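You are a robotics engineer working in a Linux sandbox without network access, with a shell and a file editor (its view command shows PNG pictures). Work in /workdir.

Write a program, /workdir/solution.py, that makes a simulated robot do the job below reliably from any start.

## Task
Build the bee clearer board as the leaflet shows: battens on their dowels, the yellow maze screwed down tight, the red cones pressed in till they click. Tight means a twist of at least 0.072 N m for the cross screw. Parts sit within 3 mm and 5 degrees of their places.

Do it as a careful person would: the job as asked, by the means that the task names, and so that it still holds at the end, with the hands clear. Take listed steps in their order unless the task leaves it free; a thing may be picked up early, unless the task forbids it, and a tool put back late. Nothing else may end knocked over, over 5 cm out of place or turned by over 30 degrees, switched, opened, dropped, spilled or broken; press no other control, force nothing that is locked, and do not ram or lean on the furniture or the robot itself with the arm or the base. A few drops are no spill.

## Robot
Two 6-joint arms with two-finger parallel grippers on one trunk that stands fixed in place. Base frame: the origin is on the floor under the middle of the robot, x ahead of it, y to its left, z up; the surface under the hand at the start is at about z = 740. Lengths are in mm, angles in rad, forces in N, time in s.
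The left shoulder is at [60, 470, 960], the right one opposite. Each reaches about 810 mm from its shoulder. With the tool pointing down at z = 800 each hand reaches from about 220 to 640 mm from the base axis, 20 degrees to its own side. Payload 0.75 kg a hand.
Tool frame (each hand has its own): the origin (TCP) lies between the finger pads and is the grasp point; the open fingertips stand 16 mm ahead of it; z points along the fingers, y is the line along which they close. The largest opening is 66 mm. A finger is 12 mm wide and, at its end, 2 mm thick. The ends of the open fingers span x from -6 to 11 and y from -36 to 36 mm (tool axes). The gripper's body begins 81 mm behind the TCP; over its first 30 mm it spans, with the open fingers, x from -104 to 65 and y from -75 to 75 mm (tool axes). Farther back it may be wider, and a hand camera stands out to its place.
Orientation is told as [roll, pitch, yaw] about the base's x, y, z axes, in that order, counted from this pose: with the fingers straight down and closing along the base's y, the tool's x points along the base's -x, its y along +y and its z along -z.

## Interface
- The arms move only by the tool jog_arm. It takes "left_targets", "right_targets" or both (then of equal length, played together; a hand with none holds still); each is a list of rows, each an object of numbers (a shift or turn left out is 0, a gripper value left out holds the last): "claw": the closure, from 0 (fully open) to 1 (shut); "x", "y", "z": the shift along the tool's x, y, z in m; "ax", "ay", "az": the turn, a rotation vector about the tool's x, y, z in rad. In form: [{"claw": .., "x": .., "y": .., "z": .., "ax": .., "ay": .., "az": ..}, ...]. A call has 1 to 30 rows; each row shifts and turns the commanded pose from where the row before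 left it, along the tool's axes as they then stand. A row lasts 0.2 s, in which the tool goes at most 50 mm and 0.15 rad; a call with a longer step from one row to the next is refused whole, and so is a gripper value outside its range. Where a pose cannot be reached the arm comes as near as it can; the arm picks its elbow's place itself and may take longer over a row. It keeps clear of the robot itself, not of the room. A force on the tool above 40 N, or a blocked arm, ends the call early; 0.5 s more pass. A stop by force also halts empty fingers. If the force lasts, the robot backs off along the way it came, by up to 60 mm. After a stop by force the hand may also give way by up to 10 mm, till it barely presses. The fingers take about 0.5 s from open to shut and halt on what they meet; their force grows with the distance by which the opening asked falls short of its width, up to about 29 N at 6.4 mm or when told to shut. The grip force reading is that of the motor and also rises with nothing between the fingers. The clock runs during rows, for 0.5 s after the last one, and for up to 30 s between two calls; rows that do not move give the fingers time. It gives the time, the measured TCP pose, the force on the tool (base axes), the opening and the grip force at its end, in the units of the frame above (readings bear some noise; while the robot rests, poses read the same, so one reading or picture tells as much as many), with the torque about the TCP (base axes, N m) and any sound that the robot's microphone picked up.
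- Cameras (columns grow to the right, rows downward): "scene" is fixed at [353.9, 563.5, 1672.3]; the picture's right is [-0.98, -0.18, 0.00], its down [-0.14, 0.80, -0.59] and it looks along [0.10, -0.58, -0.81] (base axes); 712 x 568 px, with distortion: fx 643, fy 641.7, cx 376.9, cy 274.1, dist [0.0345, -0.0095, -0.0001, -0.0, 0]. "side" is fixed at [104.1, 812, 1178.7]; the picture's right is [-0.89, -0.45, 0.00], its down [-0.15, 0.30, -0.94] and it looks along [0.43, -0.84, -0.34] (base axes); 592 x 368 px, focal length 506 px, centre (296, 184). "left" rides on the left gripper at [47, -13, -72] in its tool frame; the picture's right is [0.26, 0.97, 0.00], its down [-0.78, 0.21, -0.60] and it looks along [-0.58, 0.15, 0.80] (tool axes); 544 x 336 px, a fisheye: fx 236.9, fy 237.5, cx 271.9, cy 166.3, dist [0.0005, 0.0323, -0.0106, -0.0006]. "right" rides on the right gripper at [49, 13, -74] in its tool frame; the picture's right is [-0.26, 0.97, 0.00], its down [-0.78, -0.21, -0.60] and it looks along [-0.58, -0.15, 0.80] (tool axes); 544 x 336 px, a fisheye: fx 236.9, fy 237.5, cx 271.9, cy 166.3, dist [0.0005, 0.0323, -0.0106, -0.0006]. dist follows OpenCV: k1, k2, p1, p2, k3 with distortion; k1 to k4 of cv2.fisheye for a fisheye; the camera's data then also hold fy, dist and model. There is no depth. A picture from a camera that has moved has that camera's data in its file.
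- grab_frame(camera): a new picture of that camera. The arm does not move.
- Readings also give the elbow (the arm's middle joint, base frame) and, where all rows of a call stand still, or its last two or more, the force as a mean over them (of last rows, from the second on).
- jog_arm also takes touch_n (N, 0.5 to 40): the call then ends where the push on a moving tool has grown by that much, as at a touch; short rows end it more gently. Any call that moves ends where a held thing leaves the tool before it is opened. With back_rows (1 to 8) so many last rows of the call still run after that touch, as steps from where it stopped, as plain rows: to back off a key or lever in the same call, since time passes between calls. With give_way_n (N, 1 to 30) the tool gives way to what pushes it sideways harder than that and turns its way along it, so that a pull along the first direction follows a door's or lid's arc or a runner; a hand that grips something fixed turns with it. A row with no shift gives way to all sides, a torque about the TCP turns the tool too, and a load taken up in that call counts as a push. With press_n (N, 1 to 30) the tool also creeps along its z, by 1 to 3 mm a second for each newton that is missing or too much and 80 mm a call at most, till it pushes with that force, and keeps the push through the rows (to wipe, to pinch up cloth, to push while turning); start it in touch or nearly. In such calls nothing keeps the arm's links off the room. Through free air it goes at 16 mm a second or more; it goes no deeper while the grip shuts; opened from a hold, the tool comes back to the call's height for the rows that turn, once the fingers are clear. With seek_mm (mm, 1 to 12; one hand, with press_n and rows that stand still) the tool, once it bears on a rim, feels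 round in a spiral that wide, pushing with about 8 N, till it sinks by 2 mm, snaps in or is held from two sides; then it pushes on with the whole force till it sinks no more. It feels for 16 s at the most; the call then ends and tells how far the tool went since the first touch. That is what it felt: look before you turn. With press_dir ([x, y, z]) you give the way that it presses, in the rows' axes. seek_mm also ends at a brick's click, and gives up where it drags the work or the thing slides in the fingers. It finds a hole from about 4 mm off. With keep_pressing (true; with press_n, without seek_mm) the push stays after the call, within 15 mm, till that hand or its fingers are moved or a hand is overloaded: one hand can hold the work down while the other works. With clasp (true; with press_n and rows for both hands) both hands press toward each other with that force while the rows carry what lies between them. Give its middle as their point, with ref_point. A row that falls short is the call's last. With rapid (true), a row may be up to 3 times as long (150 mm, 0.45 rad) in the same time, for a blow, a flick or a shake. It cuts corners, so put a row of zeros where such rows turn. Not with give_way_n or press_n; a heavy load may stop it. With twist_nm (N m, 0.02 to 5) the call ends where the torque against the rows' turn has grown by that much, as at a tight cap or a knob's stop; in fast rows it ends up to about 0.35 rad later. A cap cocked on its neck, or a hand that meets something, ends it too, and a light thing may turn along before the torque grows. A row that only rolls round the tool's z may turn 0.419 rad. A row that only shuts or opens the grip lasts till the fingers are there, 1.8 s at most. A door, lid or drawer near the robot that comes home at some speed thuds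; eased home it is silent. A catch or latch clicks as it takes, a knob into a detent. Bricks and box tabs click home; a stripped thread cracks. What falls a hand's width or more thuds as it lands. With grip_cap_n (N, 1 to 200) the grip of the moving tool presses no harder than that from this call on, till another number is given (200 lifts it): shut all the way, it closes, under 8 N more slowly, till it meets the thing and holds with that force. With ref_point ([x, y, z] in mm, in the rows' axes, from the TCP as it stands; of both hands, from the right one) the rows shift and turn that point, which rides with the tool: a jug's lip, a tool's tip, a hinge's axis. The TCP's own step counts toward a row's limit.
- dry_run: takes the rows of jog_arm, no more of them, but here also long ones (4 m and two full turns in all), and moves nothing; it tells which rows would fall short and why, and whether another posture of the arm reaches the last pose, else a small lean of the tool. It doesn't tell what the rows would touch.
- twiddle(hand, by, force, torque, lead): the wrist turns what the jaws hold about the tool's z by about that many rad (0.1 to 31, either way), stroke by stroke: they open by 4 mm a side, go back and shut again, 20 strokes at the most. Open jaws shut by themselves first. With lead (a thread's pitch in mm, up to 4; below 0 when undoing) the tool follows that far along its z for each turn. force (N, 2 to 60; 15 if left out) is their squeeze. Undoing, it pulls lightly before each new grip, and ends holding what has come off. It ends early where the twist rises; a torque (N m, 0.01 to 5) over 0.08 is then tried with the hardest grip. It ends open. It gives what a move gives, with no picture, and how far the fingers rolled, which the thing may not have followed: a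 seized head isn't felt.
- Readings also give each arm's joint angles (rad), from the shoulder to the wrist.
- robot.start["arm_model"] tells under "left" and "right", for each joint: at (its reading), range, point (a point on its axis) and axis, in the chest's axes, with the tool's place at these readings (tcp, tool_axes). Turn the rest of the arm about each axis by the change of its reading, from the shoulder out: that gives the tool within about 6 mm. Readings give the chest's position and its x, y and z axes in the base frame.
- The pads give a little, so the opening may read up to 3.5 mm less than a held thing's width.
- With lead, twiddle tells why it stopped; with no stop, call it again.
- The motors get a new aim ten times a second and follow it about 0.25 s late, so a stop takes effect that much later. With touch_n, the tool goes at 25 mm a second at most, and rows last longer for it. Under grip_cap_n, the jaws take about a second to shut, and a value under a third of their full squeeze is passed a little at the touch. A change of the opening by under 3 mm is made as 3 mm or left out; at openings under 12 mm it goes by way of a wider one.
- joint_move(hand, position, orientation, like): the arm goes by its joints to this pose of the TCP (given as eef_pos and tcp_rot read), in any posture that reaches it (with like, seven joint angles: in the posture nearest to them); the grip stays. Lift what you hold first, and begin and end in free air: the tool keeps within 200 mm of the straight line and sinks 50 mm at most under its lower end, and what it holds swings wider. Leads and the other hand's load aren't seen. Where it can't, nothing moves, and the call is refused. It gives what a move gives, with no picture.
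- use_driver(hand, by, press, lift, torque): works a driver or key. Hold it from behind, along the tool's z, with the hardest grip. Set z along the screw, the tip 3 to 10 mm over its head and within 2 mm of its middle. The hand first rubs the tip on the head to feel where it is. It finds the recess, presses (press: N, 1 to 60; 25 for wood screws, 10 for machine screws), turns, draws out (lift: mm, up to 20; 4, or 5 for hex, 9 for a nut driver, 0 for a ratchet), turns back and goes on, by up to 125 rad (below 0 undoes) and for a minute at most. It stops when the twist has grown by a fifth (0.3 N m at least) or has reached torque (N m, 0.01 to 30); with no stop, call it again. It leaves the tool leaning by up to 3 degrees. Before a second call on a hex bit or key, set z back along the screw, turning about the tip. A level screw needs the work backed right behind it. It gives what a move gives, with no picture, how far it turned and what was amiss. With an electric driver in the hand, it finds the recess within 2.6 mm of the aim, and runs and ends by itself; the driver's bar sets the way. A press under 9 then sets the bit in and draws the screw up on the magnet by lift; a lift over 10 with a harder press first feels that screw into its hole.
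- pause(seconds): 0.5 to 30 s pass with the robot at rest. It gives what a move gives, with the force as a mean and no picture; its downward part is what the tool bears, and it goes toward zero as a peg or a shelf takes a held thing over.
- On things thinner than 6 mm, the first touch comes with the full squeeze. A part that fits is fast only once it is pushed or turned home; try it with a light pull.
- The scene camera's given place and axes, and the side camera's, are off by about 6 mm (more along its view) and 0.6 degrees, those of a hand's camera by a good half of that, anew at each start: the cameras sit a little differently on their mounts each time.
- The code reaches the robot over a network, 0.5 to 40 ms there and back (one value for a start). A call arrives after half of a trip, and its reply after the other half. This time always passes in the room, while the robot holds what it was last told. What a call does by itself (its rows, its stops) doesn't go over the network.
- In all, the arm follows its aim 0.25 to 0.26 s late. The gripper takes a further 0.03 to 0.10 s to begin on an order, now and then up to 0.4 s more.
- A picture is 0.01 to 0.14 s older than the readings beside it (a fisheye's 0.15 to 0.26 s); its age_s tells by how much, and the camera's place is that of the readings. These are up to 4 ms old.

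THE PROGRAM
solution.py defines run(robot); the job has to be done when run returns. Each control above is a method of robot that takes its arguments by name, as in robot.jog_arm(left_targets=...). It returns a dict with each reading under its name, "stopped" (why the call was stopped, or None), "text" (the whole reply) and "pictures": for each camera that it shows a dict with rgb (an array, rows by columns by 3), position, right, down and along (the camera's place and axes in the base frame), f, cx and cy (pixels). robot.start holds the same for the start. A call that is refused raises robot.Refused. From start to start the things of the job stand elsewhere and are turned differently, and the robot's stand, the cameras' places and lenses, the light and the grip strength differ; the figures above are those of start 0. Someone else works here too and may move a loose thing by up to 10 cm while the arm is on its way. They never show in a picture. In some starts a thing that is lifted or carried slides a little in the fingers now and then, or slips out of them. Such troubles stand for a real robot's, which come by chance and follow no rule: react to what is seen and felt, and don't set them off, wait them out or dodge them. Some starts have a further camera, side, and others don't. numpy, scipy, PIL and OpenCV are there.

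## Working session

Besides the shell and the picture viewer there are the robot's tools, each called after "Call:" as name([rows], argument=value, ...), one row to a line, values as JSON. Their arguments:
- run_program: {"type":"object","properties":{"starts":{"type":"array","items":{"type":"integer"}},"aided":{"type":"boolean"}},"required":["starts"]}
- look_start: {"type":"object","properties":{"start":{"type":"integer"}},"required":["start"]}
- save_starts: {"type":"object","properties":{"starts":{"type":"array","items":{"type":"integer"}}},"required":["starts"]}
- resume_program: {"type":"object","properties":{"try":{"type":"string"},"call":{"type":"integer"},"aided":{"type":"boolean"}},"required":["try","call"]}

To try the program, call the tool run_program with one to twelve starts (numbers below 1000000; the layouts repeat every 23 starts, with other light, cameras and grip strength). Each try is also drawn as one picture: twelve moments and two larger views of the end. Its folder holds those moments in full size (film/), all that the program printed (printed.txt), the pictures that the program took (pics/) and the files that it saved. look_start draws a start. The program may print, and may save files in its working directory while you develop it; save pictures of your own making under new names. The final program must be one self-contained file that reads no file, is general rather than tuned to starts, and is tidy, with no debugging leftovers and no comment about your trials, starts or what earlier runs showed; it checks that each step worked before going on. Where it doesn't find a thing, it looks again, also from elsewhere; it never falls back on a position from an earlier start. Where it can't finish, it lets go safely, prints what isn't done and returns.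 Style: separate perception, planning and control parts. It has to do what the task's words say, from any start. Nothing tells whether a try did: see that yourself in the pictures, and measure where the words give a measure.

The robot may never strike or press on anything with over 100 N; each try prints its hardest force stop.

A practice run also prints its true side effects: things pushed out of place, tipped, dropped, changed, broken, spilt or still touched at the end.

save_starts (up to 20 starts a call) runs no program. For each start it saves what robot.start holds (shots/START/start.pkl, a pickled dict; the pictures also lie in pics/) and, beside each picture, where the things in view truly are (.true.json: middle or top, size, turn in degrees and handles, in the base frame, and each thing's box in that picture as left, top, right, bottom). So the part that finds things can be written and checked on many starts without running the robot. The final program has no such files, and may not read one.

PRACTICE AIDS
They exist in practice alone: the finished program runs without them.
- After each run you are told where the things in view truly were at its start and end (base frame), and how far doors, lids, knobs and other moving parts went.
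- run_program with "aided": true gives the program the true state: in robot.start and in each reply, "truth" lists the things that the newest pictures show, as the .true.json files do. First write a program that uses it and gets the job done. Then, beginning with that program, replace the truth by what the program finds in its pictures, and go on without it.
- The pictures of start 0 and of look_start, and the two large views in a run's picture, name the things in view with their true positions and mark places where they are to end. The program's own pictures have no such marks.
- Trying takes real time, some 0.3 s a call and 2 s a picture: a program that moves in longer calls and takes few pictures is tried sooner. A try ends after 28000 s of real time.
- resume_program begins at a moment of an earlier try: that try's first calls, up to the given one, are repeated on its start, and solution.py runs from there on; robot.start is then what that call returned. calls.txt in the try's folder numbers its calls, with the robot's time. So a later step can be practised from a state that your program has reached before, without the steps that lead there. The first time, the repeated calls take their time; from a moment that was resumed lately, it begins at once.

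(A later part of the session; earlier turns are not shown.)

View /workdir/v/a.png

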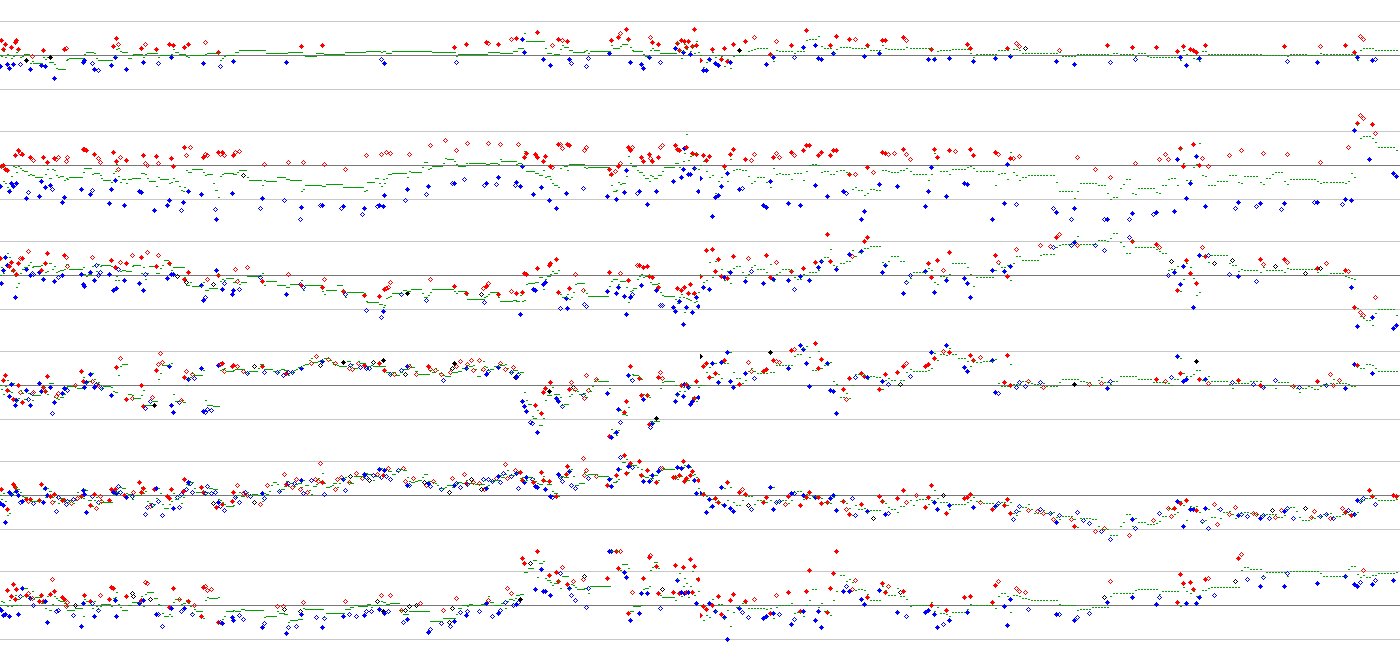

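```bash
cd /workdir && wc -l src/*
```

```text
    19 src/00_head.py
   210 src/10_geometry.py
   354 src/20_shapes.py
   183 src/30_fit.py
   121 src/35_calib.py
   175 src/40_find.py
   407 src/50_plan.py
   231 src/60_control.py
   111 src/65_sight.py
   266 src/70_hands.py
   133 src/75_screws.py
   122 src/80_survey.py
   202 src/90_job.py
  2534 total
```

```bash
cd /workdir && cat src/00_head* src/10_geometry* src/20_shapes*
```

```text
"""Builds the bee clearer board with two soft arms and their hand cameras.

The leaflet's order is kept: long battens, short battens, maze, screws, cones.
The file has these parts: geometry and the parts' shapes, perception (fitting the shapes to
pictures), planning (reach, grips, free room), control (moving the arms) and the job itself.
Lengths are in mm and angles in rad.
"""
import collections
import contextlib
import functools
import itertools
import re

import cv2
import numpy as np
from scipy import ndimage
from scipy.spatial.transform import Rotation


# ======================================================================================
# Geometry
# ======================================================================================

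EX, EY, EZ = np.eye(3)
DOWN = np.diag([-1.0, 1.0, -1.0])          # the tool's axes with the fingers straight down
HANDS = ("left", "right")
deg = np.radians


def rot(vector):
    return cv2.Rodrigues(np.asarray(vector, float))[0]


def rotvec(matrix):
    return Rotation.from_matrix(matrix).as_rotvec()


def rot_y(angle):
    c, s = np.cos(angle), np.sin(angle)
    return np.array([[c, 0, s], [0, 1, 0], [-s, 0, c]])


def rot_z(angle):
    c, s = np.cos(angle), np.sin(angle)
    return np.array([[c, -s, 0], [s, c, 0], [0, 0, 1]])


def pose(position=(0, 0, 0), axes=None):
    """A 4 x 4 pose from a position and a rotation matrix."""
    result = np.eye(4)
    result[:3, 3] = position
    if axes is not None:
        result[:3, :3] = axes
    return result


def flat_pose(x, y, z, yaw):
    return pose((x, y, z), rot_z(yaw))


def inverse(frame):
    return pose(-frame[:3, :3].T @ frame[:3, 3], frame[:3, :3].T)


def apply(frame, points):
    return np.asarray(points, float) @ frame[:3, :3].T + frame[:3, 3]


def shifted(frame, shift):
    return pose(frame[:3, 3] + shift, frame[:3, :3])


def nudged(frame, twist):
    """The frame shifted by twist[:3] and turned about its origin by twist[3:] (outer axes)."""
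    return pose(frame[:3, 3] + twist[:3], rot(twist[3:]) @ frame[:3, :3])


def raised(frame, height):
    return shifted(frame, height * EZ)


def twist_between(start, end):
    return np.r_[end[:3, 3] - start[:3, 3], rotvec(end[:3, :3] @ start[:3, :3].T)]


def yaw_of(frame):
    return np.arctan2(frame[1, 0], frame[0, 0])


def heading_of(vector):
    return np.arctan2(vector[1], vector[0])


def tilt_of(frame):
    return np.arccos(np.clip(frame[2, 2], -1, 1))


def circle(count):
    return np.arange(count) * 2 * np.pi / count


def wrap(angle, period=2 * np.pi):
    return (angle + period / 2) % period - period / 2


def norm(vectors):
    return np.sqrt(np.einsum("...i,...i", vectors, vectors))


def cross(a, b):
    a, b = np.asarray(a), np.asarray(b)
    return a[..., [1, 2, 0]] * b[..., [2, 0, 1]] - a[..., [2, 0, 1]] * b[..., [1, 2, 0]]


def unit(vectors):
    return vectors / np.maximum(norm(vectors), 1e-9)[..., None]


def tool_axes(yaw, lean=0.0):
    """Fingers down, their tips swung by lean away from the camera's side, then turned by yaw."""
    return rot_z(yaw) @ rot_y(-lean) @ DOWN


class Kinematics:
    """One arm's chain: waist, shoulder, elbow and a three-joint wrist."""

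    UPPER, FORE, HAND = np.array([60.0, 0.0, 300.0]), 300.0, 199.7
    TURNING = [0, 1, 3, 4, 5, 6]

    def __init__(self, model, chest):
        self.shoulder = np.array(model["point"][1]) + chest
        mirror = np.sign(model["axis"][0][2])
        self.signs = np.array([mirror, 1, 1, mirror, 1, mirror])
        ranges = np.sort(np.array(model["range"])[self.TURNING] * self.signs[:, None], axis=1)
        self.low, self.high = ranges.T

    def joints(self, reading):
        return np.array(reading)[self.TURNING] * self.signs

    def chain(self, q):
        """The tool's pose, and a point on each joint's axis with that axis."""
        waist = rot_z(q[0])
        elbow = self.shoulder + waist @ rot_y(q[1]) @ self.UPPER
        fore = waist @ rot_y(q[1] + q[2])
        wrist = elbow + self.FORE * fore[:, 2]
        rolled = fore @ rot_z(q[3])
        axes = rolled @ rot_y(q[4]) @ rot_z(q[5])
        points = np.array([self.shoulder, self.shoulder, elbow, wrist, wrist, wrist])
        directions = np.array([EZ, waist[:, 1], waist[:, 1], fore[:, 2], rolled[:, 1], axes[:, 2]])
        return pose(wrist + self.HAND * axes[:, 2], axes), points, directions

    def forward(self, q):
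        return self.chain(q)[0]

    def jacobian(self, q):
        tool, points, directions = self.chain(q)
        return np.hstack([cross(directions, tool[:3, 3] - points), directions]).T

    def postures(self, tools):
        """The joint angles for tool poses, and how far each puts the wrist from the shoulder."""
        wrist = tools[..., :3, 3] - self.HAND * tools[..., :3, 2] - self.shoulder
        upper, span = norm(self.UPPER), norm(wrist)
        bend = np.arccos(np.clip((span ** 2 - upper ** 2 - self.FORE ** 2) / (2 * upper * self.FORE), -1, 1))
        kink = np.arctan2(self.UPPER[0], self.UPPER[2])
        waist = np.arctan2(wrist[..., 1], wrist[..., 0])
        lift = (np.arctan2(norm(wrist[..., :2]), wrist[..., 2]) - kink
                - np.arctan2(self.FORE * np.sin(bend), upper + self.FORE * np.cos(bend)))
        fore = Rotation.from_euler("ZY", np.stack([waist, lift + bend + kink], -1).reshape(-1, 2))
        rest = fore.inv().as_matrix().reshape(*waist.shape, 3, 3) @ tools[..., :3, :3]
        return np.stack([waist, lift, bend + kink, np.arctan2(rest[..., 1, 2], rest[..., 0, 2]),
                         np.arccos(np.clip(rest[..., 2, 2], -1, 1)),
                         np.arctan2(rest[..., 2, 1], -rest[..., 2, 0])], -1), span


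class Lens:
    """Maps between a camera's own axes and its pixels."""

    def __init__(self, picture):
        self.focal = np.array([picture["f"], picture.get("fy", picture["f"])], float)
        self.centre = np.array([picture["cx"], picture["cy"]], float)
        self.dist = np.array(picture.get("dist", np.zeros(5)), float)
        self.fisheye = picture.get("model") == "fisheye"
        self.size = np.array(picture["rgb"].shape[1::-1])

    def _fisheye_radius(self, angle):
        k, a2 = self.dist, angle * angle
        return angle * (1 + a2 * (k[0] + a2 * (k[1] + a2 * (k[2] + a2 * k[3]))))

    def _distort(self, xy):
        k, (x, y) = self.dist, np.moveaxis(xy, -1, 0)
        r2 = np.minimum(x * x + y * y, 1.5)
        radial = 1 + r2 * (k[0] + r2 * (k[1] + r2 * k[4]))
        return np.stack([x * radial + 2 * k[2] * x * y + k[3] * (r2 + 2 * x * x),
                         y * radial + k[2] * (r2 + 2 * y * y) + 2 * k[3] * x * y], -1)

    def project(self, points):
        if self.fisheye:
            off_axis = np.maximum(norm(points[..., :2]), 1e-9)
            angle = np.minimum(np.arctan2(off_axis, points[..., 2]), 1.5)
            xy = points[..., :2] * (self._fisheye_radius(angle) / off_axis)[..., None]
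        else:
            xy = self._distort(points[..., :2] / np.maximum(points[..., 2:], 1.0))
        return xy * self.focal + self.centre

    def rays(self, pixels):
        target = (np.asarray(pixels, float) - self.centre) / self.focal
        if self.fisheye:
            radius = angle = norm(target)
            for _ in range(8):
                angle = angle + radius - self._fisheye_radius(angle)
            return np.concatenate([unit(target) * np.sin(angle)[..., None],
                                   np.cos(angle)[..., None]], -1)
        xy = target
        for _ in range(8):
            xy = xy + target - self._distort(xy)
        return unit(np.concatenate([xy, np.ones_like(xy[..., :1])], -1))


def told_camera_pose(picture):
    axes = np.array([picture["right"], picture["down"], picture["along"]], float).T
    u, _, vt = np.linalg.svd(axes)
    return pose(picture["position"], u @ vt)


def told_tool_pose(reply, hand):
    turn = Rotation.from_euler("xyz", reply[hand + "_tcp_rot"]).as_matrix()
    return pose(reply[hand + "_eef_pos"], turn @ DOWN)


# ======================================================================================
# The parts' shapes
# ======================================================================================
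# A shape gives the edges that an eye sees as rows of (point, span, outward direction, tone) in
# its own axes, and blocks that tell what it hides.
# A tone weighs red, green and blue so that the part is higher than what lies outside the edge.

TABLE = 740.0
PALE = np.array([0.35, 0.25, 0.4])
DARK = -PALE
ORANGE = np.array([0.9, -0.35, -0.9])
LIT = np.array([0.9, 0.0, -0.9])
BROWN = np.array([1.0, 0.0, -1.5])
YELLOW = np.array([0.46, 0.46, -1.2])
STEEL = np.array([-0.4, -0.45, 0.9])
RED = np.array([0.9, -0.9, 0.0])


def line(start, end, outward, tone, step=3.0, weight=1.0):
    start, end = np.array(start, float), np.array(end, float)
    count = max(int(norm(end - start) / step), 2)
    edges = np.empty((count, 4, 3))
    edges[:, 0] = start + (np.arange(count)[:, None] + 0.5) / count * (end - start)
    edges[:, 1:] = weight * (end - start) / count, outward, tone
    return edges


def ring(centre, radius, side, tone, count=20, weight=1.0):
    """A level circle: side is 1 round a disc and -1 round a hole."""
    angles = circle(count)
    radial = np.stack([np.cos(angles), np.sin(angles), 0 * angles], 1)
    spans = cross(EZ, radial) * weight * 2 * np.pi * radius / count
    return np.stack([centre + radius * radial, spans, side * radial, np.tile(tone, (count, 1))], 1)


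def wall(start, end, bottom, top, eye, tone, step=3.0, shaded=True):
    """The edges of an upright face whose outside is on the right of the way from start to end.

    A face that is turned to the eye shows its foot, and also its brow if it is shaded.
    """
    outward = cross(unit(np.array([*end, 0.0]) - (*start, 0)), EZ)
    facing = (eye - (*start, 0)) @ outward > 0
    heights = (top,) if not facing else (bottom, top) if shaded else (bottom,)
    return np.concatenate([line((*start, z), (*end, z), outward, tone, step, 1 / len(heights))
                           for z in heights])


def sides(corners):
    return zip(corners, corners[1:] + corners[:1])


def rectangle(half_length, half_width):
    return [(half_length, -half_width), (half_length, half_width),
            (-half_length, half_width), (-half_length, -half_width)]


def blocked(eye, points, blocks, margin):
    """Which points are hidden from the eye by blocks that are grown by margin."""
    sight = points - eye
    sight[np.abs(sight) < 1e-9] = 1e-9
    low = (blocks[:, None, 0] - margin - eye) / sight
    high = (blocks[:, None, 1] + margin - eye) / sight
    enter, leave = np.minimum(low, high).max(-1), np.maximum(low, high).min(-1)
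    return ((enter < leave) & (enter < 1) & (leave > 0)).any(0)


def moved_edges(frame, edges):
    result = edges.copy()
    result[:, :3] = edges[:, :3] @ frame[:3, :3].T
    result[:, 0] += frame[:3, 3]
    return result


def turned_silhouette(sections, eye, tone, step=2.0, foot=(0, 0, 0)):
    """The silhouette of a turned body, made of sections (z0, radius0, z1, radius1)."""
    eye = eye - foot
    towards, distance = unit(eye * [1, 1, 0]), max(norm(eye[:2]), 1e-6)
    pieces = []
    for z0, r0, z1, r1 in sections:
        slope = (r1 - r0) / (z1 - z0)
        grazing = (r0 + slope * (eye[2] - z0)) / distance
        for side in (1, -1) if abs(grazing) < 1 else ():
            radial = rot_z(side * np.arccos(grazing)) @ towards
            pieces.append(line(r0 * radial + z0 * EZ, r1 * radial + z1 * EZ,
                               radial - slope * EZ, tone, step))
        for z, radius in ((z0, r0), (z1, r1)):
            rim = ring(z * EZ, radius, 1, tone, int(max(12, 2 * np.pi * radius / step)))
            rim[:, 2] = unit(cross(rim[:, 1], rim[:, 0] - eye))
            centre = (z0 + z1) / 2 * EZ
            rim[:, 2] *= np.sign(np.sum(rim[:, 2] * (rim[:, 0] - centre), 1))[:, None]
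            pieces.append(rim)
    edges = np.concatenate(pieces)
    sight = edges[:, 0] + 0.3 * unit(edges[:, 2]) - eye
    rise, clear = np.where(np.abs(sight[:, 2]) < 1e-6, 1e-6, sight[:, 2]), True
    for z0, r0, z1, r1 in sections:
        first, last = np.clip(np.sort([(z0 - eye[2]) / rise, (z1 - eye[2]) / rise], axis=0), 0.5, 1.5)
        along = eye + np.linspace(first, last, 30)[..., None] * sight
        inside = norm(along[..., :2]) < r0 + (r1 - r0) / (z1 - z0) * (along[..., 2] - z0)
        clear &= ~(inside.any(0) & (last > first))
    return moved_edges(pose(foot), edges[clear])


def turned_blocks(sections):
    return np.array([[(-r, -r, z0), (r, r, z1)] for z0, r0, z1, r1 in sections
                     for r in [0.45 * (r0 + r1)]])


class Board:
    """Origin in the middle of the top face, x along the length."""

    name = "board"
    HALF, THICK = np.array([260.0, 105.0]), 9.0
    DOWEL, DOWEL_HEIGHT = np.array([250.0, 95.0]), 17.0
    PEG, PEG_HEIGHT, INSERT = 42.0, 7.0, 70.0
    CONE_HOLES = [(x, y) for x in (170.0, -170.0) for y in (38.0, -38.0)]

    def __init__(self):
        self.dowels = [np.array([sx * self.DOWEL[0], sy * self.DOWEL[1], 0])
                       for sx in (1, -1) for sy in (1, -1)]
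        self.pegs = [side * self.PEG * EX for side in (1, -1)]
        self.flat = np.concatenate(
            [wall(a, b, 0, 0, np.zeros(3), PALE, 4) for a, b in sides(rectangle(*self.HALF))]
            + [ring(np.zeros(3), 14.0, -1, PALE)]
            + [ring(np.array([x, y, 0]), 13.0, -1, PALE) for x, y in self.CONE_HOLES]
            + [ring(side * self.INSERT * EX, 5.0, 1, -EZ, 12) for side in (1, -1)])
        self.blocks = np.array(
            [[(*-self.HALF, -self.THICK), (*self.HALF, 0)]]
            + [[at - (3, 3, 0), at + (3, 3, self.DOWEL_HEIGHT)] for at in self.dowels]
            + [[at - (2.5, 2.5, 0), at + (2.5, 2.5, self.PEG_HEIGHT)] for at in self.pegs])

    def edges(self, eye):
        return self.flat[~blocked(eye, self.flat[:, 0], self.blocks[1:], 0.5)]


class Batten:
    """Origin in the middle of the underside, x along the length; each end is halved."""

    WIDTH, HEIGHT, LAP, HOLE = 20.0, 18.0, 20.4, 3.2
    GRIPPED = (14, 22)

    def __init__(self, name, length, laps_below):
        self.name, self.half, self.pitch = name, length / 2, length / 2 - 10
        self.shoulder, w, h = self.half - self.LAP, self.WIDTH / 2, self.HEIGHT
        self.lap = (0, h / 2) if laps_below else (h / 2, h)
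        self.holes = np.array([(side * self.pitch, 0, self.lap[0]) for side in (1, -1)])
        self.blocks = np.array([[(-self.shoulder, -w, 0), (self.shoulder, w, h)],
                                [(self.shoulder, -w, self.lap[0]), (self.half, w, self.lap[1])],
                                [(-self.half, -w, self.lap[0]), (-self.shoulder, w, self.lap[1])]])

    def _one_half(self, eye):
        w, s, e = self.WIDTH / 2, self.shoulder, self.half
        lap = [(s, -w), (e, -w), (e, w), (s, w)]
        return np.concatenate(
            [wall(a, b, *self.lap, eye, ORANGE, 2, shaded=False) for a, b in zip(lap, lap[1:])]
            + [wall(a, b, 0, self.HEIGHT, eye, ORANGE, 4, shaded=False)
               for a, b in (((0, -w), (s, -w)), ((s, w), (0, w)))]
            + [ring(np.array([self.pitch, 0, self.lap[1]]), self.HOLE, -1, LIT, 14)])

    def edges(self, eye):
        turn = pose(axes=rot_z(np.pi))
        edges = np.concatenate([self._one_half(eye), moved_edges(turn, self._one_half(apply(turn, eye)))])
        return edges[~blocked(eye, edges[:, 0], self.blocks, -0.3)]


class Maze:
    """Origin in the middle of the underside, x along the length."""

    name = "maze"
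    HEIGHT, PEG_HOLE, SCREW_HOLE = 10.0, 2.5, 2.45
    GRIPPED = (50, 58)
    CORNERS = [(82, -9), (82, 9), (18, 28), (-18, 28), (-82, 9), (-82, -9), (-18, -28), (18, -28)]

    def __init__(self):
        self.holes = np.array([side * Board.PEG * EX for side in (1, -1)])
        self.rings = [ring(np.array([side * x, 0, self.HEIGHT]), radius, -1, YELLOW, 12, 2)
                      for side in (1, -1)
                      for x, radius in ((Board.PEG, self.PEG_HOLE), (Board.INSERT, self.SCREW_HOLE))]
        self.blocks = np.array([[(-x, -y, 0), (x, y, self.HEIGHT)]
                                for x, y in ((82, 12), (68, 17), (50, 23), (30, 28))], float)

    def edges(self, eye):
        return np.concatenate([wall(a, b, 0, self.HEIGHT, eye, YELLOW) for a, b in sides(self.CORNERS)]
                              + self.rings)


class Cone:
    """Origin in the middle of the flange's underside, z towards the tip."""

    name = "cone"
    COLLAR, FLANGE, BAND, TIP = 6.2, 2.0, 13.3, 45.8
    LYING_TILT, LYING_HEIGHT = deg(106.5), 17.0
    SECTIONS = [(-COLLAR, 12.4, 0, 12.4), (0, 17.9, FLANGE, 17.9), (FLANGE, 14.7, BAND, 14.1),
                (BAND, 14.0, 30, 9.2), (30, 9.2, TIP, 4.7)]
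    GRIPPED = (22, 38)
    blocks, holes = turned_blocks(SECTIONS), np.array([-COLLAR * EZ])

    def edges(self, eye):
        return turned_silhouette(self.SECTIONS, eye, RED)


class Screw:
    """Origin in the middle of the head's underside, z up."""

    name = "screw"
    LENGTH, HEAD, HEAD_RADIUS, PITCH = 16.0, 4.0, 4.3, 0.8
    STANDING = 5.0                          # how proud its head stands when the thread first bears
    SECTIONS = [(-LENGTH, 1.8, 0.8 - LENGTH, 2.3), (0.8 - LENGTH, 2.3, 0, 2.3),
                (0, HEAD_RADIUS, 3.0, HEAD_RADIUS), (3.0, HEAD_RADIUS, HEAD, 3.5)]
    GRIPPED = (5.5, 10)
    blocks, holes = turned_blocks(SECTIONS[1:]), np.array([-LENGTH * EZ])

    def edges(self, eye):
        return turned_silhouette(self.SECTIONS, eye, STEEL, 0.8)


class ScrewBlock:
    """The block that the screws stand in. Origin in the middle of its underside."""

    name = "screw block"
    HALF, HEIGHT = (42.0, 13.0), 12.0
    SCREWS = [np.array([x, 0, 20.0]) for x in (22.0, -22.0)]
    SCREW_BLOCKS = np.array([[at - (4, 4, 8), at + (4, 4, 4)] for at in SCREWS])
    blocks = np.array([[(-42, -13, 0), (42, 13, HEIGHT)]])

    def edges(self, eye):
        edges = np.concatenate([wall(a, b, 0, self.HEIGHT, eye, BROWN, 2.5, shaded=False)
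                                for a, b in sides(rectangle(*self.HALF))])
        return edges[~blocked(eye, edges[:, 0], self.SCREW_BLOCKS, 1.0)]


class Fingers:
    """The two fingers in the tool's axes; a finger's y counts from its pad."""

    TIP, PAD_MIDDLE, WIDEST = 16.0, 2.7, 66.0
    PAD = np.array([PAD_MIDDLE, 0, 10])
    LINES = [((8.68, 3.03, 14), (18.42, 23.3, -34), (1, 0.5, 0.3), 1.8),
             ((-3.26, 0.53, 11), (-23.31, 5.99, -45), (-1, -0.3, 0.3), 2.0),
             ((2, 0, 16), (7.5, 0, 16), (0, -0.3, 1), 0.7)]
    # Convex pieces, each between two rectangles (z, least x, most x, least y, most y).
    PIECES = [((16, -2.5, 8.4, 0, 2.4), (-38, -21, 19.3, 4, 25)),
              ((-38, -21, 20, 4, 25), (-48, -25, 27, 5, 27)),
              ((-48, -25, 27, 5, 27), (-58, -25, 27, 5, 26)),
              ((-58, -25, 24, 5, 26), (-80, -25, 23, 5, 25))]

    def __init__(self, opening):
        self.opening = opening

    def _on_both(self, points):
        points = np.asarray(points, float) + (0, self.opening / 2, 0)
        return [points, points * (1, -1, 1)]

    def edges(self, eye):
        return np.concatenate([
            line(*ends, np.multiply(outward, (1, side, 1)), DARK, step)
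            for start, end, outward, step in self.LINES
            for ends, side in zip(self._on_both([start, end]), (1, -1))])

    def hulls(self, layers=5):
        """Points that span each convex piece of each finger."""
        return [hull for low, high in self.PIECES for hull in self._on_both(
            [(x, y, z) for z, x0, x1, y0, y1 in np.linspace(low, high, layers)
             for x in np.linspace(x0, x1, 3) for y in (y0, y1)])]


BOARD, MAZE, CONE, SCREW, BLOCK = Board(), Maze(), Cone(), Screw(), ScrewBlock()
LONG = Batten("long batten", 520.0, laps_below=True)
SHORT = Batten("short batten", 210.0, laps_below=False)


Slot = collections.namedtuple("Slot", "name shape seats")       # seats: alike poses in the board's axes
SLOTS = (
    [Slot(f"{side} long batten", LONG, [pose((0, y, 0))])
     for side, y in (("near", Board.DOWEL[1]), ("far", -Board.DOWEL[1]))]
    + [Slot(f"{side} short batten", SHORT, [flat_pose(x, 0, 0, yaw) for yaw in deg([90, -90])])
       for side, x in (("left", Board.DOWEL[0]), ("right", -Board.DOWEL[0]))]
    + [Slot("maze", MAZE, [flat_pose(0, 0, 0, yaw) for yaw in circle(2)])]
    + [Slot(f"{side} screw", SCREW, [flat_pose(x, 0, Maze.HEIGHT, yaw) for yaw in circle(24)])
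       for side, x in (("left", Board.INSERT), ("right", -Board.INSERT))]
    + [Slot(f"cone {number + 1}", CONE, [flat_pose(x, y, 0, yaw) for yaw in circle(12)])
       for number, (x, y) in enumerate(Board.CONE_HOLES)])


class Lump:
    """Something that is only to be kept clear of."""

    name = "obstacle"

    def __init__(self, low, high):
        self.blocks = np.array([[low, high]], float)


class Part:
    """A thing and where it is thought to be. It may ride on a carrier: the board or a hand."""

    def __init__(self, shape, local, carrier=None):
        self.shape, self.local, self.carrier = shape, local, carrier
        self.seat = None                    # its place on the board, once it is fitted there

    @property
    def frame(self):
        return self.local if self.carrier is None else self.carrier.frame @ self.local

    @frame.setter
    def frame(self, frame):
        self.local = frame if self.carrier is None else inverse(self.carrier.frame) @ frame

    def ride(self, carrier):
        frame, self.carrier = self.frame, carrier
        self.frame = frame


def hidden(eye, points, parts):
    """Which points the parts hide from the eye, or touch. The board blurs only those on its rim."""
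    result = np.zeros(len(points), bool)
    for part in parts:
        to_local = inverse(part.frame)
        local = apply(to_local, points)
        result |= blocked(apply(to_local, eye), local, part.shape.blocks, -0.9 if part.shape is BOARD else 0.9)
        if part.shape is BOARD:
            result |= (np.abs(local[:, 2]) < 4) & (np.abs((np.abs(local[:, :2]) - Board.HALF).max(1)) < 3)
    return result


class Assembly:
    """The board with the parts that are fitted to it, as one shape."""

    def __init__(self, fitted):
        self.pieces = [Part(BOARD, pose())] + [Part(part.shape, part.local) for part in fitted]

    def edges(self, eye):
        visible = []
        for piece in self.pieces:
            if piece.shape not in (CONE, SCREW):
                edges = moved_edges(piece.frame, piece.shape.edges(apply(inverse(piece.frame), eye)))
                others = [other for other in self.pieces if other is not piece]
                visible.append(edges[~hidden(eye, edges[:, 0], others)])
        return np.concatenate(visible)


def squared_up(shape, frame):
    """The pose, with a tilted cone spun about its axis till its y is level."""
    if shape is not CONE or tilt_of(frame) < 0.15:
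        return frame
    return pose(frame[:3, 3], rot_z(heading_of(frame[:3, 2])) @ rot_y(tilt_of(frame)))


def lying_cone(point, heading):
    """A cone that lies with its band over a point of a level face, the tip towards heading."""
    axes = rot_z(heading) @ rot_y(Cone.LYING_TILT)
    return pose(point + Cone.LYING_HEIGHT * EZ - 10 * axes[:, 2] * (1, 1, 0), axes)


def is_lying(frame):
    return tilt_of(frame) > 0.6
```

```bash
cd /workdir && cat src/60_control*
```

```text
# ======================================================================================
# Control: moving the soft arms
# ======================================================================================

class Arm:
    """One arm's readings, its last command, and how far its joints lag behind a command.

    Friction leaves each joint some play round the middle of its lag. A command therefore leads
    the wanted angle by that middle, and by the play in the direction of travel.
    """

    PLAY = np.array([0.0055, 0.011, 0.0045, 0.002, 0.0015, 0.005])
    STIFFNESS = np.array([300, 300, 200, 45, 45, 20]) * 1000.0
    LEAST_STEP = np.array([0.003, 0.003, 0.003, 0.0008, 0.0008, 0.003])

    def __init__(self, hand, start):
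        self.hand = hand
        self.kinematics = Kinematics(start["arm_model"][hand], np.array(start["chest position"]))
        self.model, self.shoulder = ArmModel(self.kinematics), self.kinematics.shoulder
        self.read(start)
        self.aim, self.lag = self.q.copy(), np.zeros(6)

    def read(self, reply):
        weights = np.array([10, 10, 10, 3000, 3000, 3000])
        q = self.kinematics.joints(reply[self.hand + "_joint angles"])
        miss = weights * twist_between(self.kinematics.forward(q), told_tool_pose(reply, self.hand))
        jacobian = weights[:, None] * self.kinematics.jacobian(q)
        self.q = q + np.linalg.solve(jacobian.T @ jacobian + 3000 ** 2 * np.eye(6), jacobian.T @ miss)
        self.opening = reply[self.hand + "_gripper_width"]
        self.force = np.array(reply[self.hand + "_force"])

    @property
    def tool(self):
        return self.model.tool(self.q)

    frame = tool                            # as the carrier of a part

    def commands_for(self, path):
        """The aims that make the joints follow a path, and their last directions of travel."""
        aims, heading, turning_point = [], np.zeros(6), self.q
        for q in path:
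            moves = np.abs(q - turning_point) > 0.0007
            heading = np.where(moves, np.sign(q - turning_point), heading)
            turning_point = np.where(moves, q, turning_point)
            aims.append(q + self.lag + heading * self.PLAY)
        return aims, heading

    def rows_for(self, aims):
        """The rows that take the command through these aims."""
        poses = [self.kinematics.forward(aim) for aim in [self.aim] + aims]
        steps = [inverse(a) @ b for a, b in zip(poses, poses[1:])]
        self.aim = aims[-1]
        return [dict(zip(("x", "y", "z", "ax", "ay", "az"),
                         map(float, np.r_[step[:3, 3] / 1000, rotvec(step[:3, :3])])))
                for step in steps]

    def learn_lag(self, before, heading):
        """Learns from a move through free air that began at the angles before."""
        stuck = (self.q - before) * heading < 0.0004
        surprise = self.aim - self.q - heading * self.PLAY - self.lag
        trust = np.where(stuck | (np.abs(self.q - before).max() > 0.1), 0.8, 0.5)
        self.lag = self.lag + np.abs(heading) * trust * surprise

    def pressing(self, q, force):
        """The angles to ask for, so that the tool stays at q and pushes with this force."""
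        return q + self.kinematics.jacobian(q)[:3].T @ force / self.STIFFNESS

    def circling(self, q, radii):
        """A path on which the wrist alone leads the tool round its place at q."""
        sideways = self.kinematics.jacobian(q)[:2, 3:]
        upright = np.vstack([sideways, 150 * self.kinematics.jacobian(q)[5, 3:]])
        to_joints = np.linalg.solve(upright.T @ upright + 400 * np.eye(3), sideways.T)
        return [q + np.r_[0, 0, 0, to_joints @ (radius * rot_z(1.1 * k)[:2, 0])]
                for k, radius in enumerate(radii)]

    def misses(self, goal, points):
        """How far points that ride on the tool are from where the goal has them."""
        return apply(goal, points) - apply(self.tool, points)

    def correction(self, goal, points):
        """The angles that mend a small miss; its last part is left to the finer wrist."""
        tool = self.tool
        weights = np.vstack([np.diag([1, 1, 0.6]) @ carried(tool[:3, 3], point)[:3] / np.sqrt(len(points))
                             for point in apply(tool, points)] + [np.eye(6)[3:] * [[50], [50], [100]]])
        miss = weights @ twist_between(tool, goal)
        jacobian = weights @ self.kinematics.jacobian(self.q + self.model.errors[:6])
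        used = np.ones(6, bool)
        for least in (self.LEAST_STEP * [1, 1, 1, 0, 0, 0], self.LEAST_STEP, None):
            step, part = np.zeros(6), jacobian[:, used]
            step[used] = np.linalg.solve(part.T @ part + 30 * np.eye(used.sum()), part.T @ miss)
            if least is not None:
                used &= np.abs(step) >= least
        return self.q + step

    def joints_for(self, tool):
        q = self.model.joints_for(tool)
        if q is None:
            raise Mishap(f"the {self.hand} arm cannot reach {tool[:3, 3].round()}")
        return q


class Mishap(Exception):
    """A step went otherwise than planned; it may be tried again."""


class Rig:
    """Moves the arms, alone or together, and takes their pictures."""

    ROW_SHIFT, ROW_TURN, ROWS = 36.0, 0.11, 30

    def __init__(self, robot):
        self.robot = robot
        self.arms = {hand: Arm(hand, robot.start) for hand in HANDS}
        self.fixed_cameras = [camera for camera in robot.start["pictures"] if camera not in HANDS]
        self.reply, self.clicked = robot.start, False

    def call(self, control, **arguments):
        try:
            self.reply = getattr(self.robot, control)(**arguments)
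        except self.robot.Refused as refusal:
            for arm in self.arms.values():
                arm.aim = arm.q + arm.lag
            raise Mishap(f"a move was refused: {refusal}") from refusal
        for arm in self.arms.values():
            arm.read(self.reply)
        self.clicked |= bool(re.search("heard: .*(snap|click)", self.reply["text"]))
        for sound in re.findall("heard: .*", self.reply["text"]): note("HEARD", sound)  # DEV
        return self.reply

    def send(self, rows, **options):
        """Sends rows for one or both arms. Returns why they were stopped, or None."""
        for first in range(0, len(next(iter(rows.values()))), self.ROWS):
            targets = {arm.hand + "_targets": own[first:first + self.ROWS] for arm, own in rows.items()}
            stopped = self.call("jog_arm", **targets, **options)["stopped"]
            if stopped:
                for arm in rows:
                    arm.aim = arm.q + arm.lag
                return stopped
        return None

    def follow(self, paths, free=True, opening=None, **options):
        """Leads arms along joint paths of equal length; free says that nothing is in the way."""
        rows, before, headings, aims = {}, {}, {}, {}
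        for arm, path in paths.items():
            aims[arm], headings[arm] = arm.commands_for(path)
        lead_in = int(np.ceil(max(
            self._rows_needed([arm.kinematics.forward(q) for q in (arm.aim, own[0])]) / 1.2
            for arm, own in aims.items())))
        for arm, own in aims.items():
            own = list(np.linspace(arm.aim, own[0], lead_in + 1)[1:-1]) + own + own[-1:]
            rows[arm], before[arm] = arm.rows_for(own), arm.q
            if opening is not None:
                rows[arm][0]["claw"] = 1 - opening / Fingers.WIDEST
        stopped = self.send(rows, **options)
        if stopped:
            raise Mishap(stopped)
        for arm in paths: trace_move(arm, before[arm], paths[arm], headings[arm], free)  # DEV
        for arm in paths if free else ():
            arm.learn_lag(before[arm], headings[arm])

    def _fractions(self, length, speed):
        """Eased fractions of a way that is so many full rows long."""
        count = int(np.ceil(length / speed)) + (2 if length > 0.15 else 0)
        steps = np.minimum(np.minimum(np.arange(count) + 0.5, np.arange(count)[::-1] + 0.5), 2.0)
        return np.cumsum(steps) / steps.sum() if count else np.ones(1)

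    def _rows_needed(self, poses):
        twists = np.array([twist_between(a, b) for a, b in zip(poses, poses[1:])])
        return len(twists) * max(norm(twists[:, :3]).max() / self.ROW_SHIFT,
                                 norm(twists[:, 3:]).max() / self.ROW_TURN)

    def _joint_paths(self, legs, speed):
        """Paths of equal length for legs (from, to) of each arm."""
        length = max(max(self._rows_needed([arm.kinematics.forward(q) for q in np.linspace(*leg, 9)]),
                         np.abs(leg[1] - leg[0]).max() / 0.2) for arm, leg in legs.items())
        fractions = self._fractions(length, speed)
        return {arm: [a + f * (b - a) for f in fractions] for arm, (a, b) in legs.items()}

    def swing(self, goals, speed=1.0, **options):
        """Moves arms by their joints to the given angles."""
        self.follow(self._joint_paths({arm: (arm.q, goal) for arm, goal in goals.items()}, speed), **options)

    def swing_through(self, arm, stations, speed=1.0, **options):
        legs = zip([arm.q] + stations, stations)
        self.follow({arm: [q for leg in legs for q in self._joint_paths({arm: leg}, speed)[arm]]}, **options)

    def glide(self, goals, speed=1.0, **options):
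        """Moves tools in straight lines to the given poses; two of them keep their distance."""
        length = max(self._rows_needed([arm.tool, goal]) for arm, goal in goals.items())
        start, end = (np.mean([tool[:3, 3] for tool in tools], 0)
                      for tools in ([arm.tool for arm in goals], goals.values()))
        paths = {}
        for arm, goal in goals.items():
            tool = arm.tool
            turn = twist_between(tool, goal)[3:]
            lever, last_lever = tool[:3, 3] - start, rot(-turn) @ (goal[:3, 3] - end)
            paths[arm] = [arm.joints_for(pose(
                start + f * (end - start) + rot(f * turn) @ (lever + f * (last_lever - lever)),
                rot(f * turn) @ tool[:3, :3])) for f in self._fractions(length, speed)]
        self.follow(paths, **options)

    def trace(self, arm, tools, rows_each=3):
        """Leads a tool that touches something through a few poses that lie close together."""
        stations = [arm.joints_for(tool) for tool in tools]
        legs = zip([arm.q] + stations, stations)
        self.follow({arm: [q for leg in legs for q in np.linspace(*leg, rows_each + 1)[1:]]}, free=False)

    def settle(self, goals, across=0.7, height=1.2, points=None, tries=6):
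        """Mends what is left of a move until points on the tools are at their goals."""
        points = points or dict.fromkeys(goals, [Fingers.TIP * EZ])
        for _ in range(tries):
            misses = {arm: arm.misses(goal, points[arm]) for arm, goal in goals.items()}
            off = [arm for arm, miss in misses.items()
                   if norm(miss[:, :2]).max() > across or abs(miss[:, 2].mean()) > height]
            if not off:
                return
            self.swing({arm: arm.correction(goals[arm], points[arm]) for arm in off})

    def set_opening(self, arms, opening, **options):
        rows = {}
        for arm in arms:
            rows[arm] = arm.rows_for([arm.q + arm.lag] * 2) + [{"claw": 1 - opening / Fingers.WIDEST}, {}]
        return self.send(rows, **options)

    def picture(self, camera):
        return self.robot.grab_frame(camera=camera)["pictures"][camera]

    def look(self, arm):
        view = View(self.picture(arm.hand), arm.tool @ arm.model.mount)
        view.hide_fingers(arm.tool, arm.opening)
        return view
```

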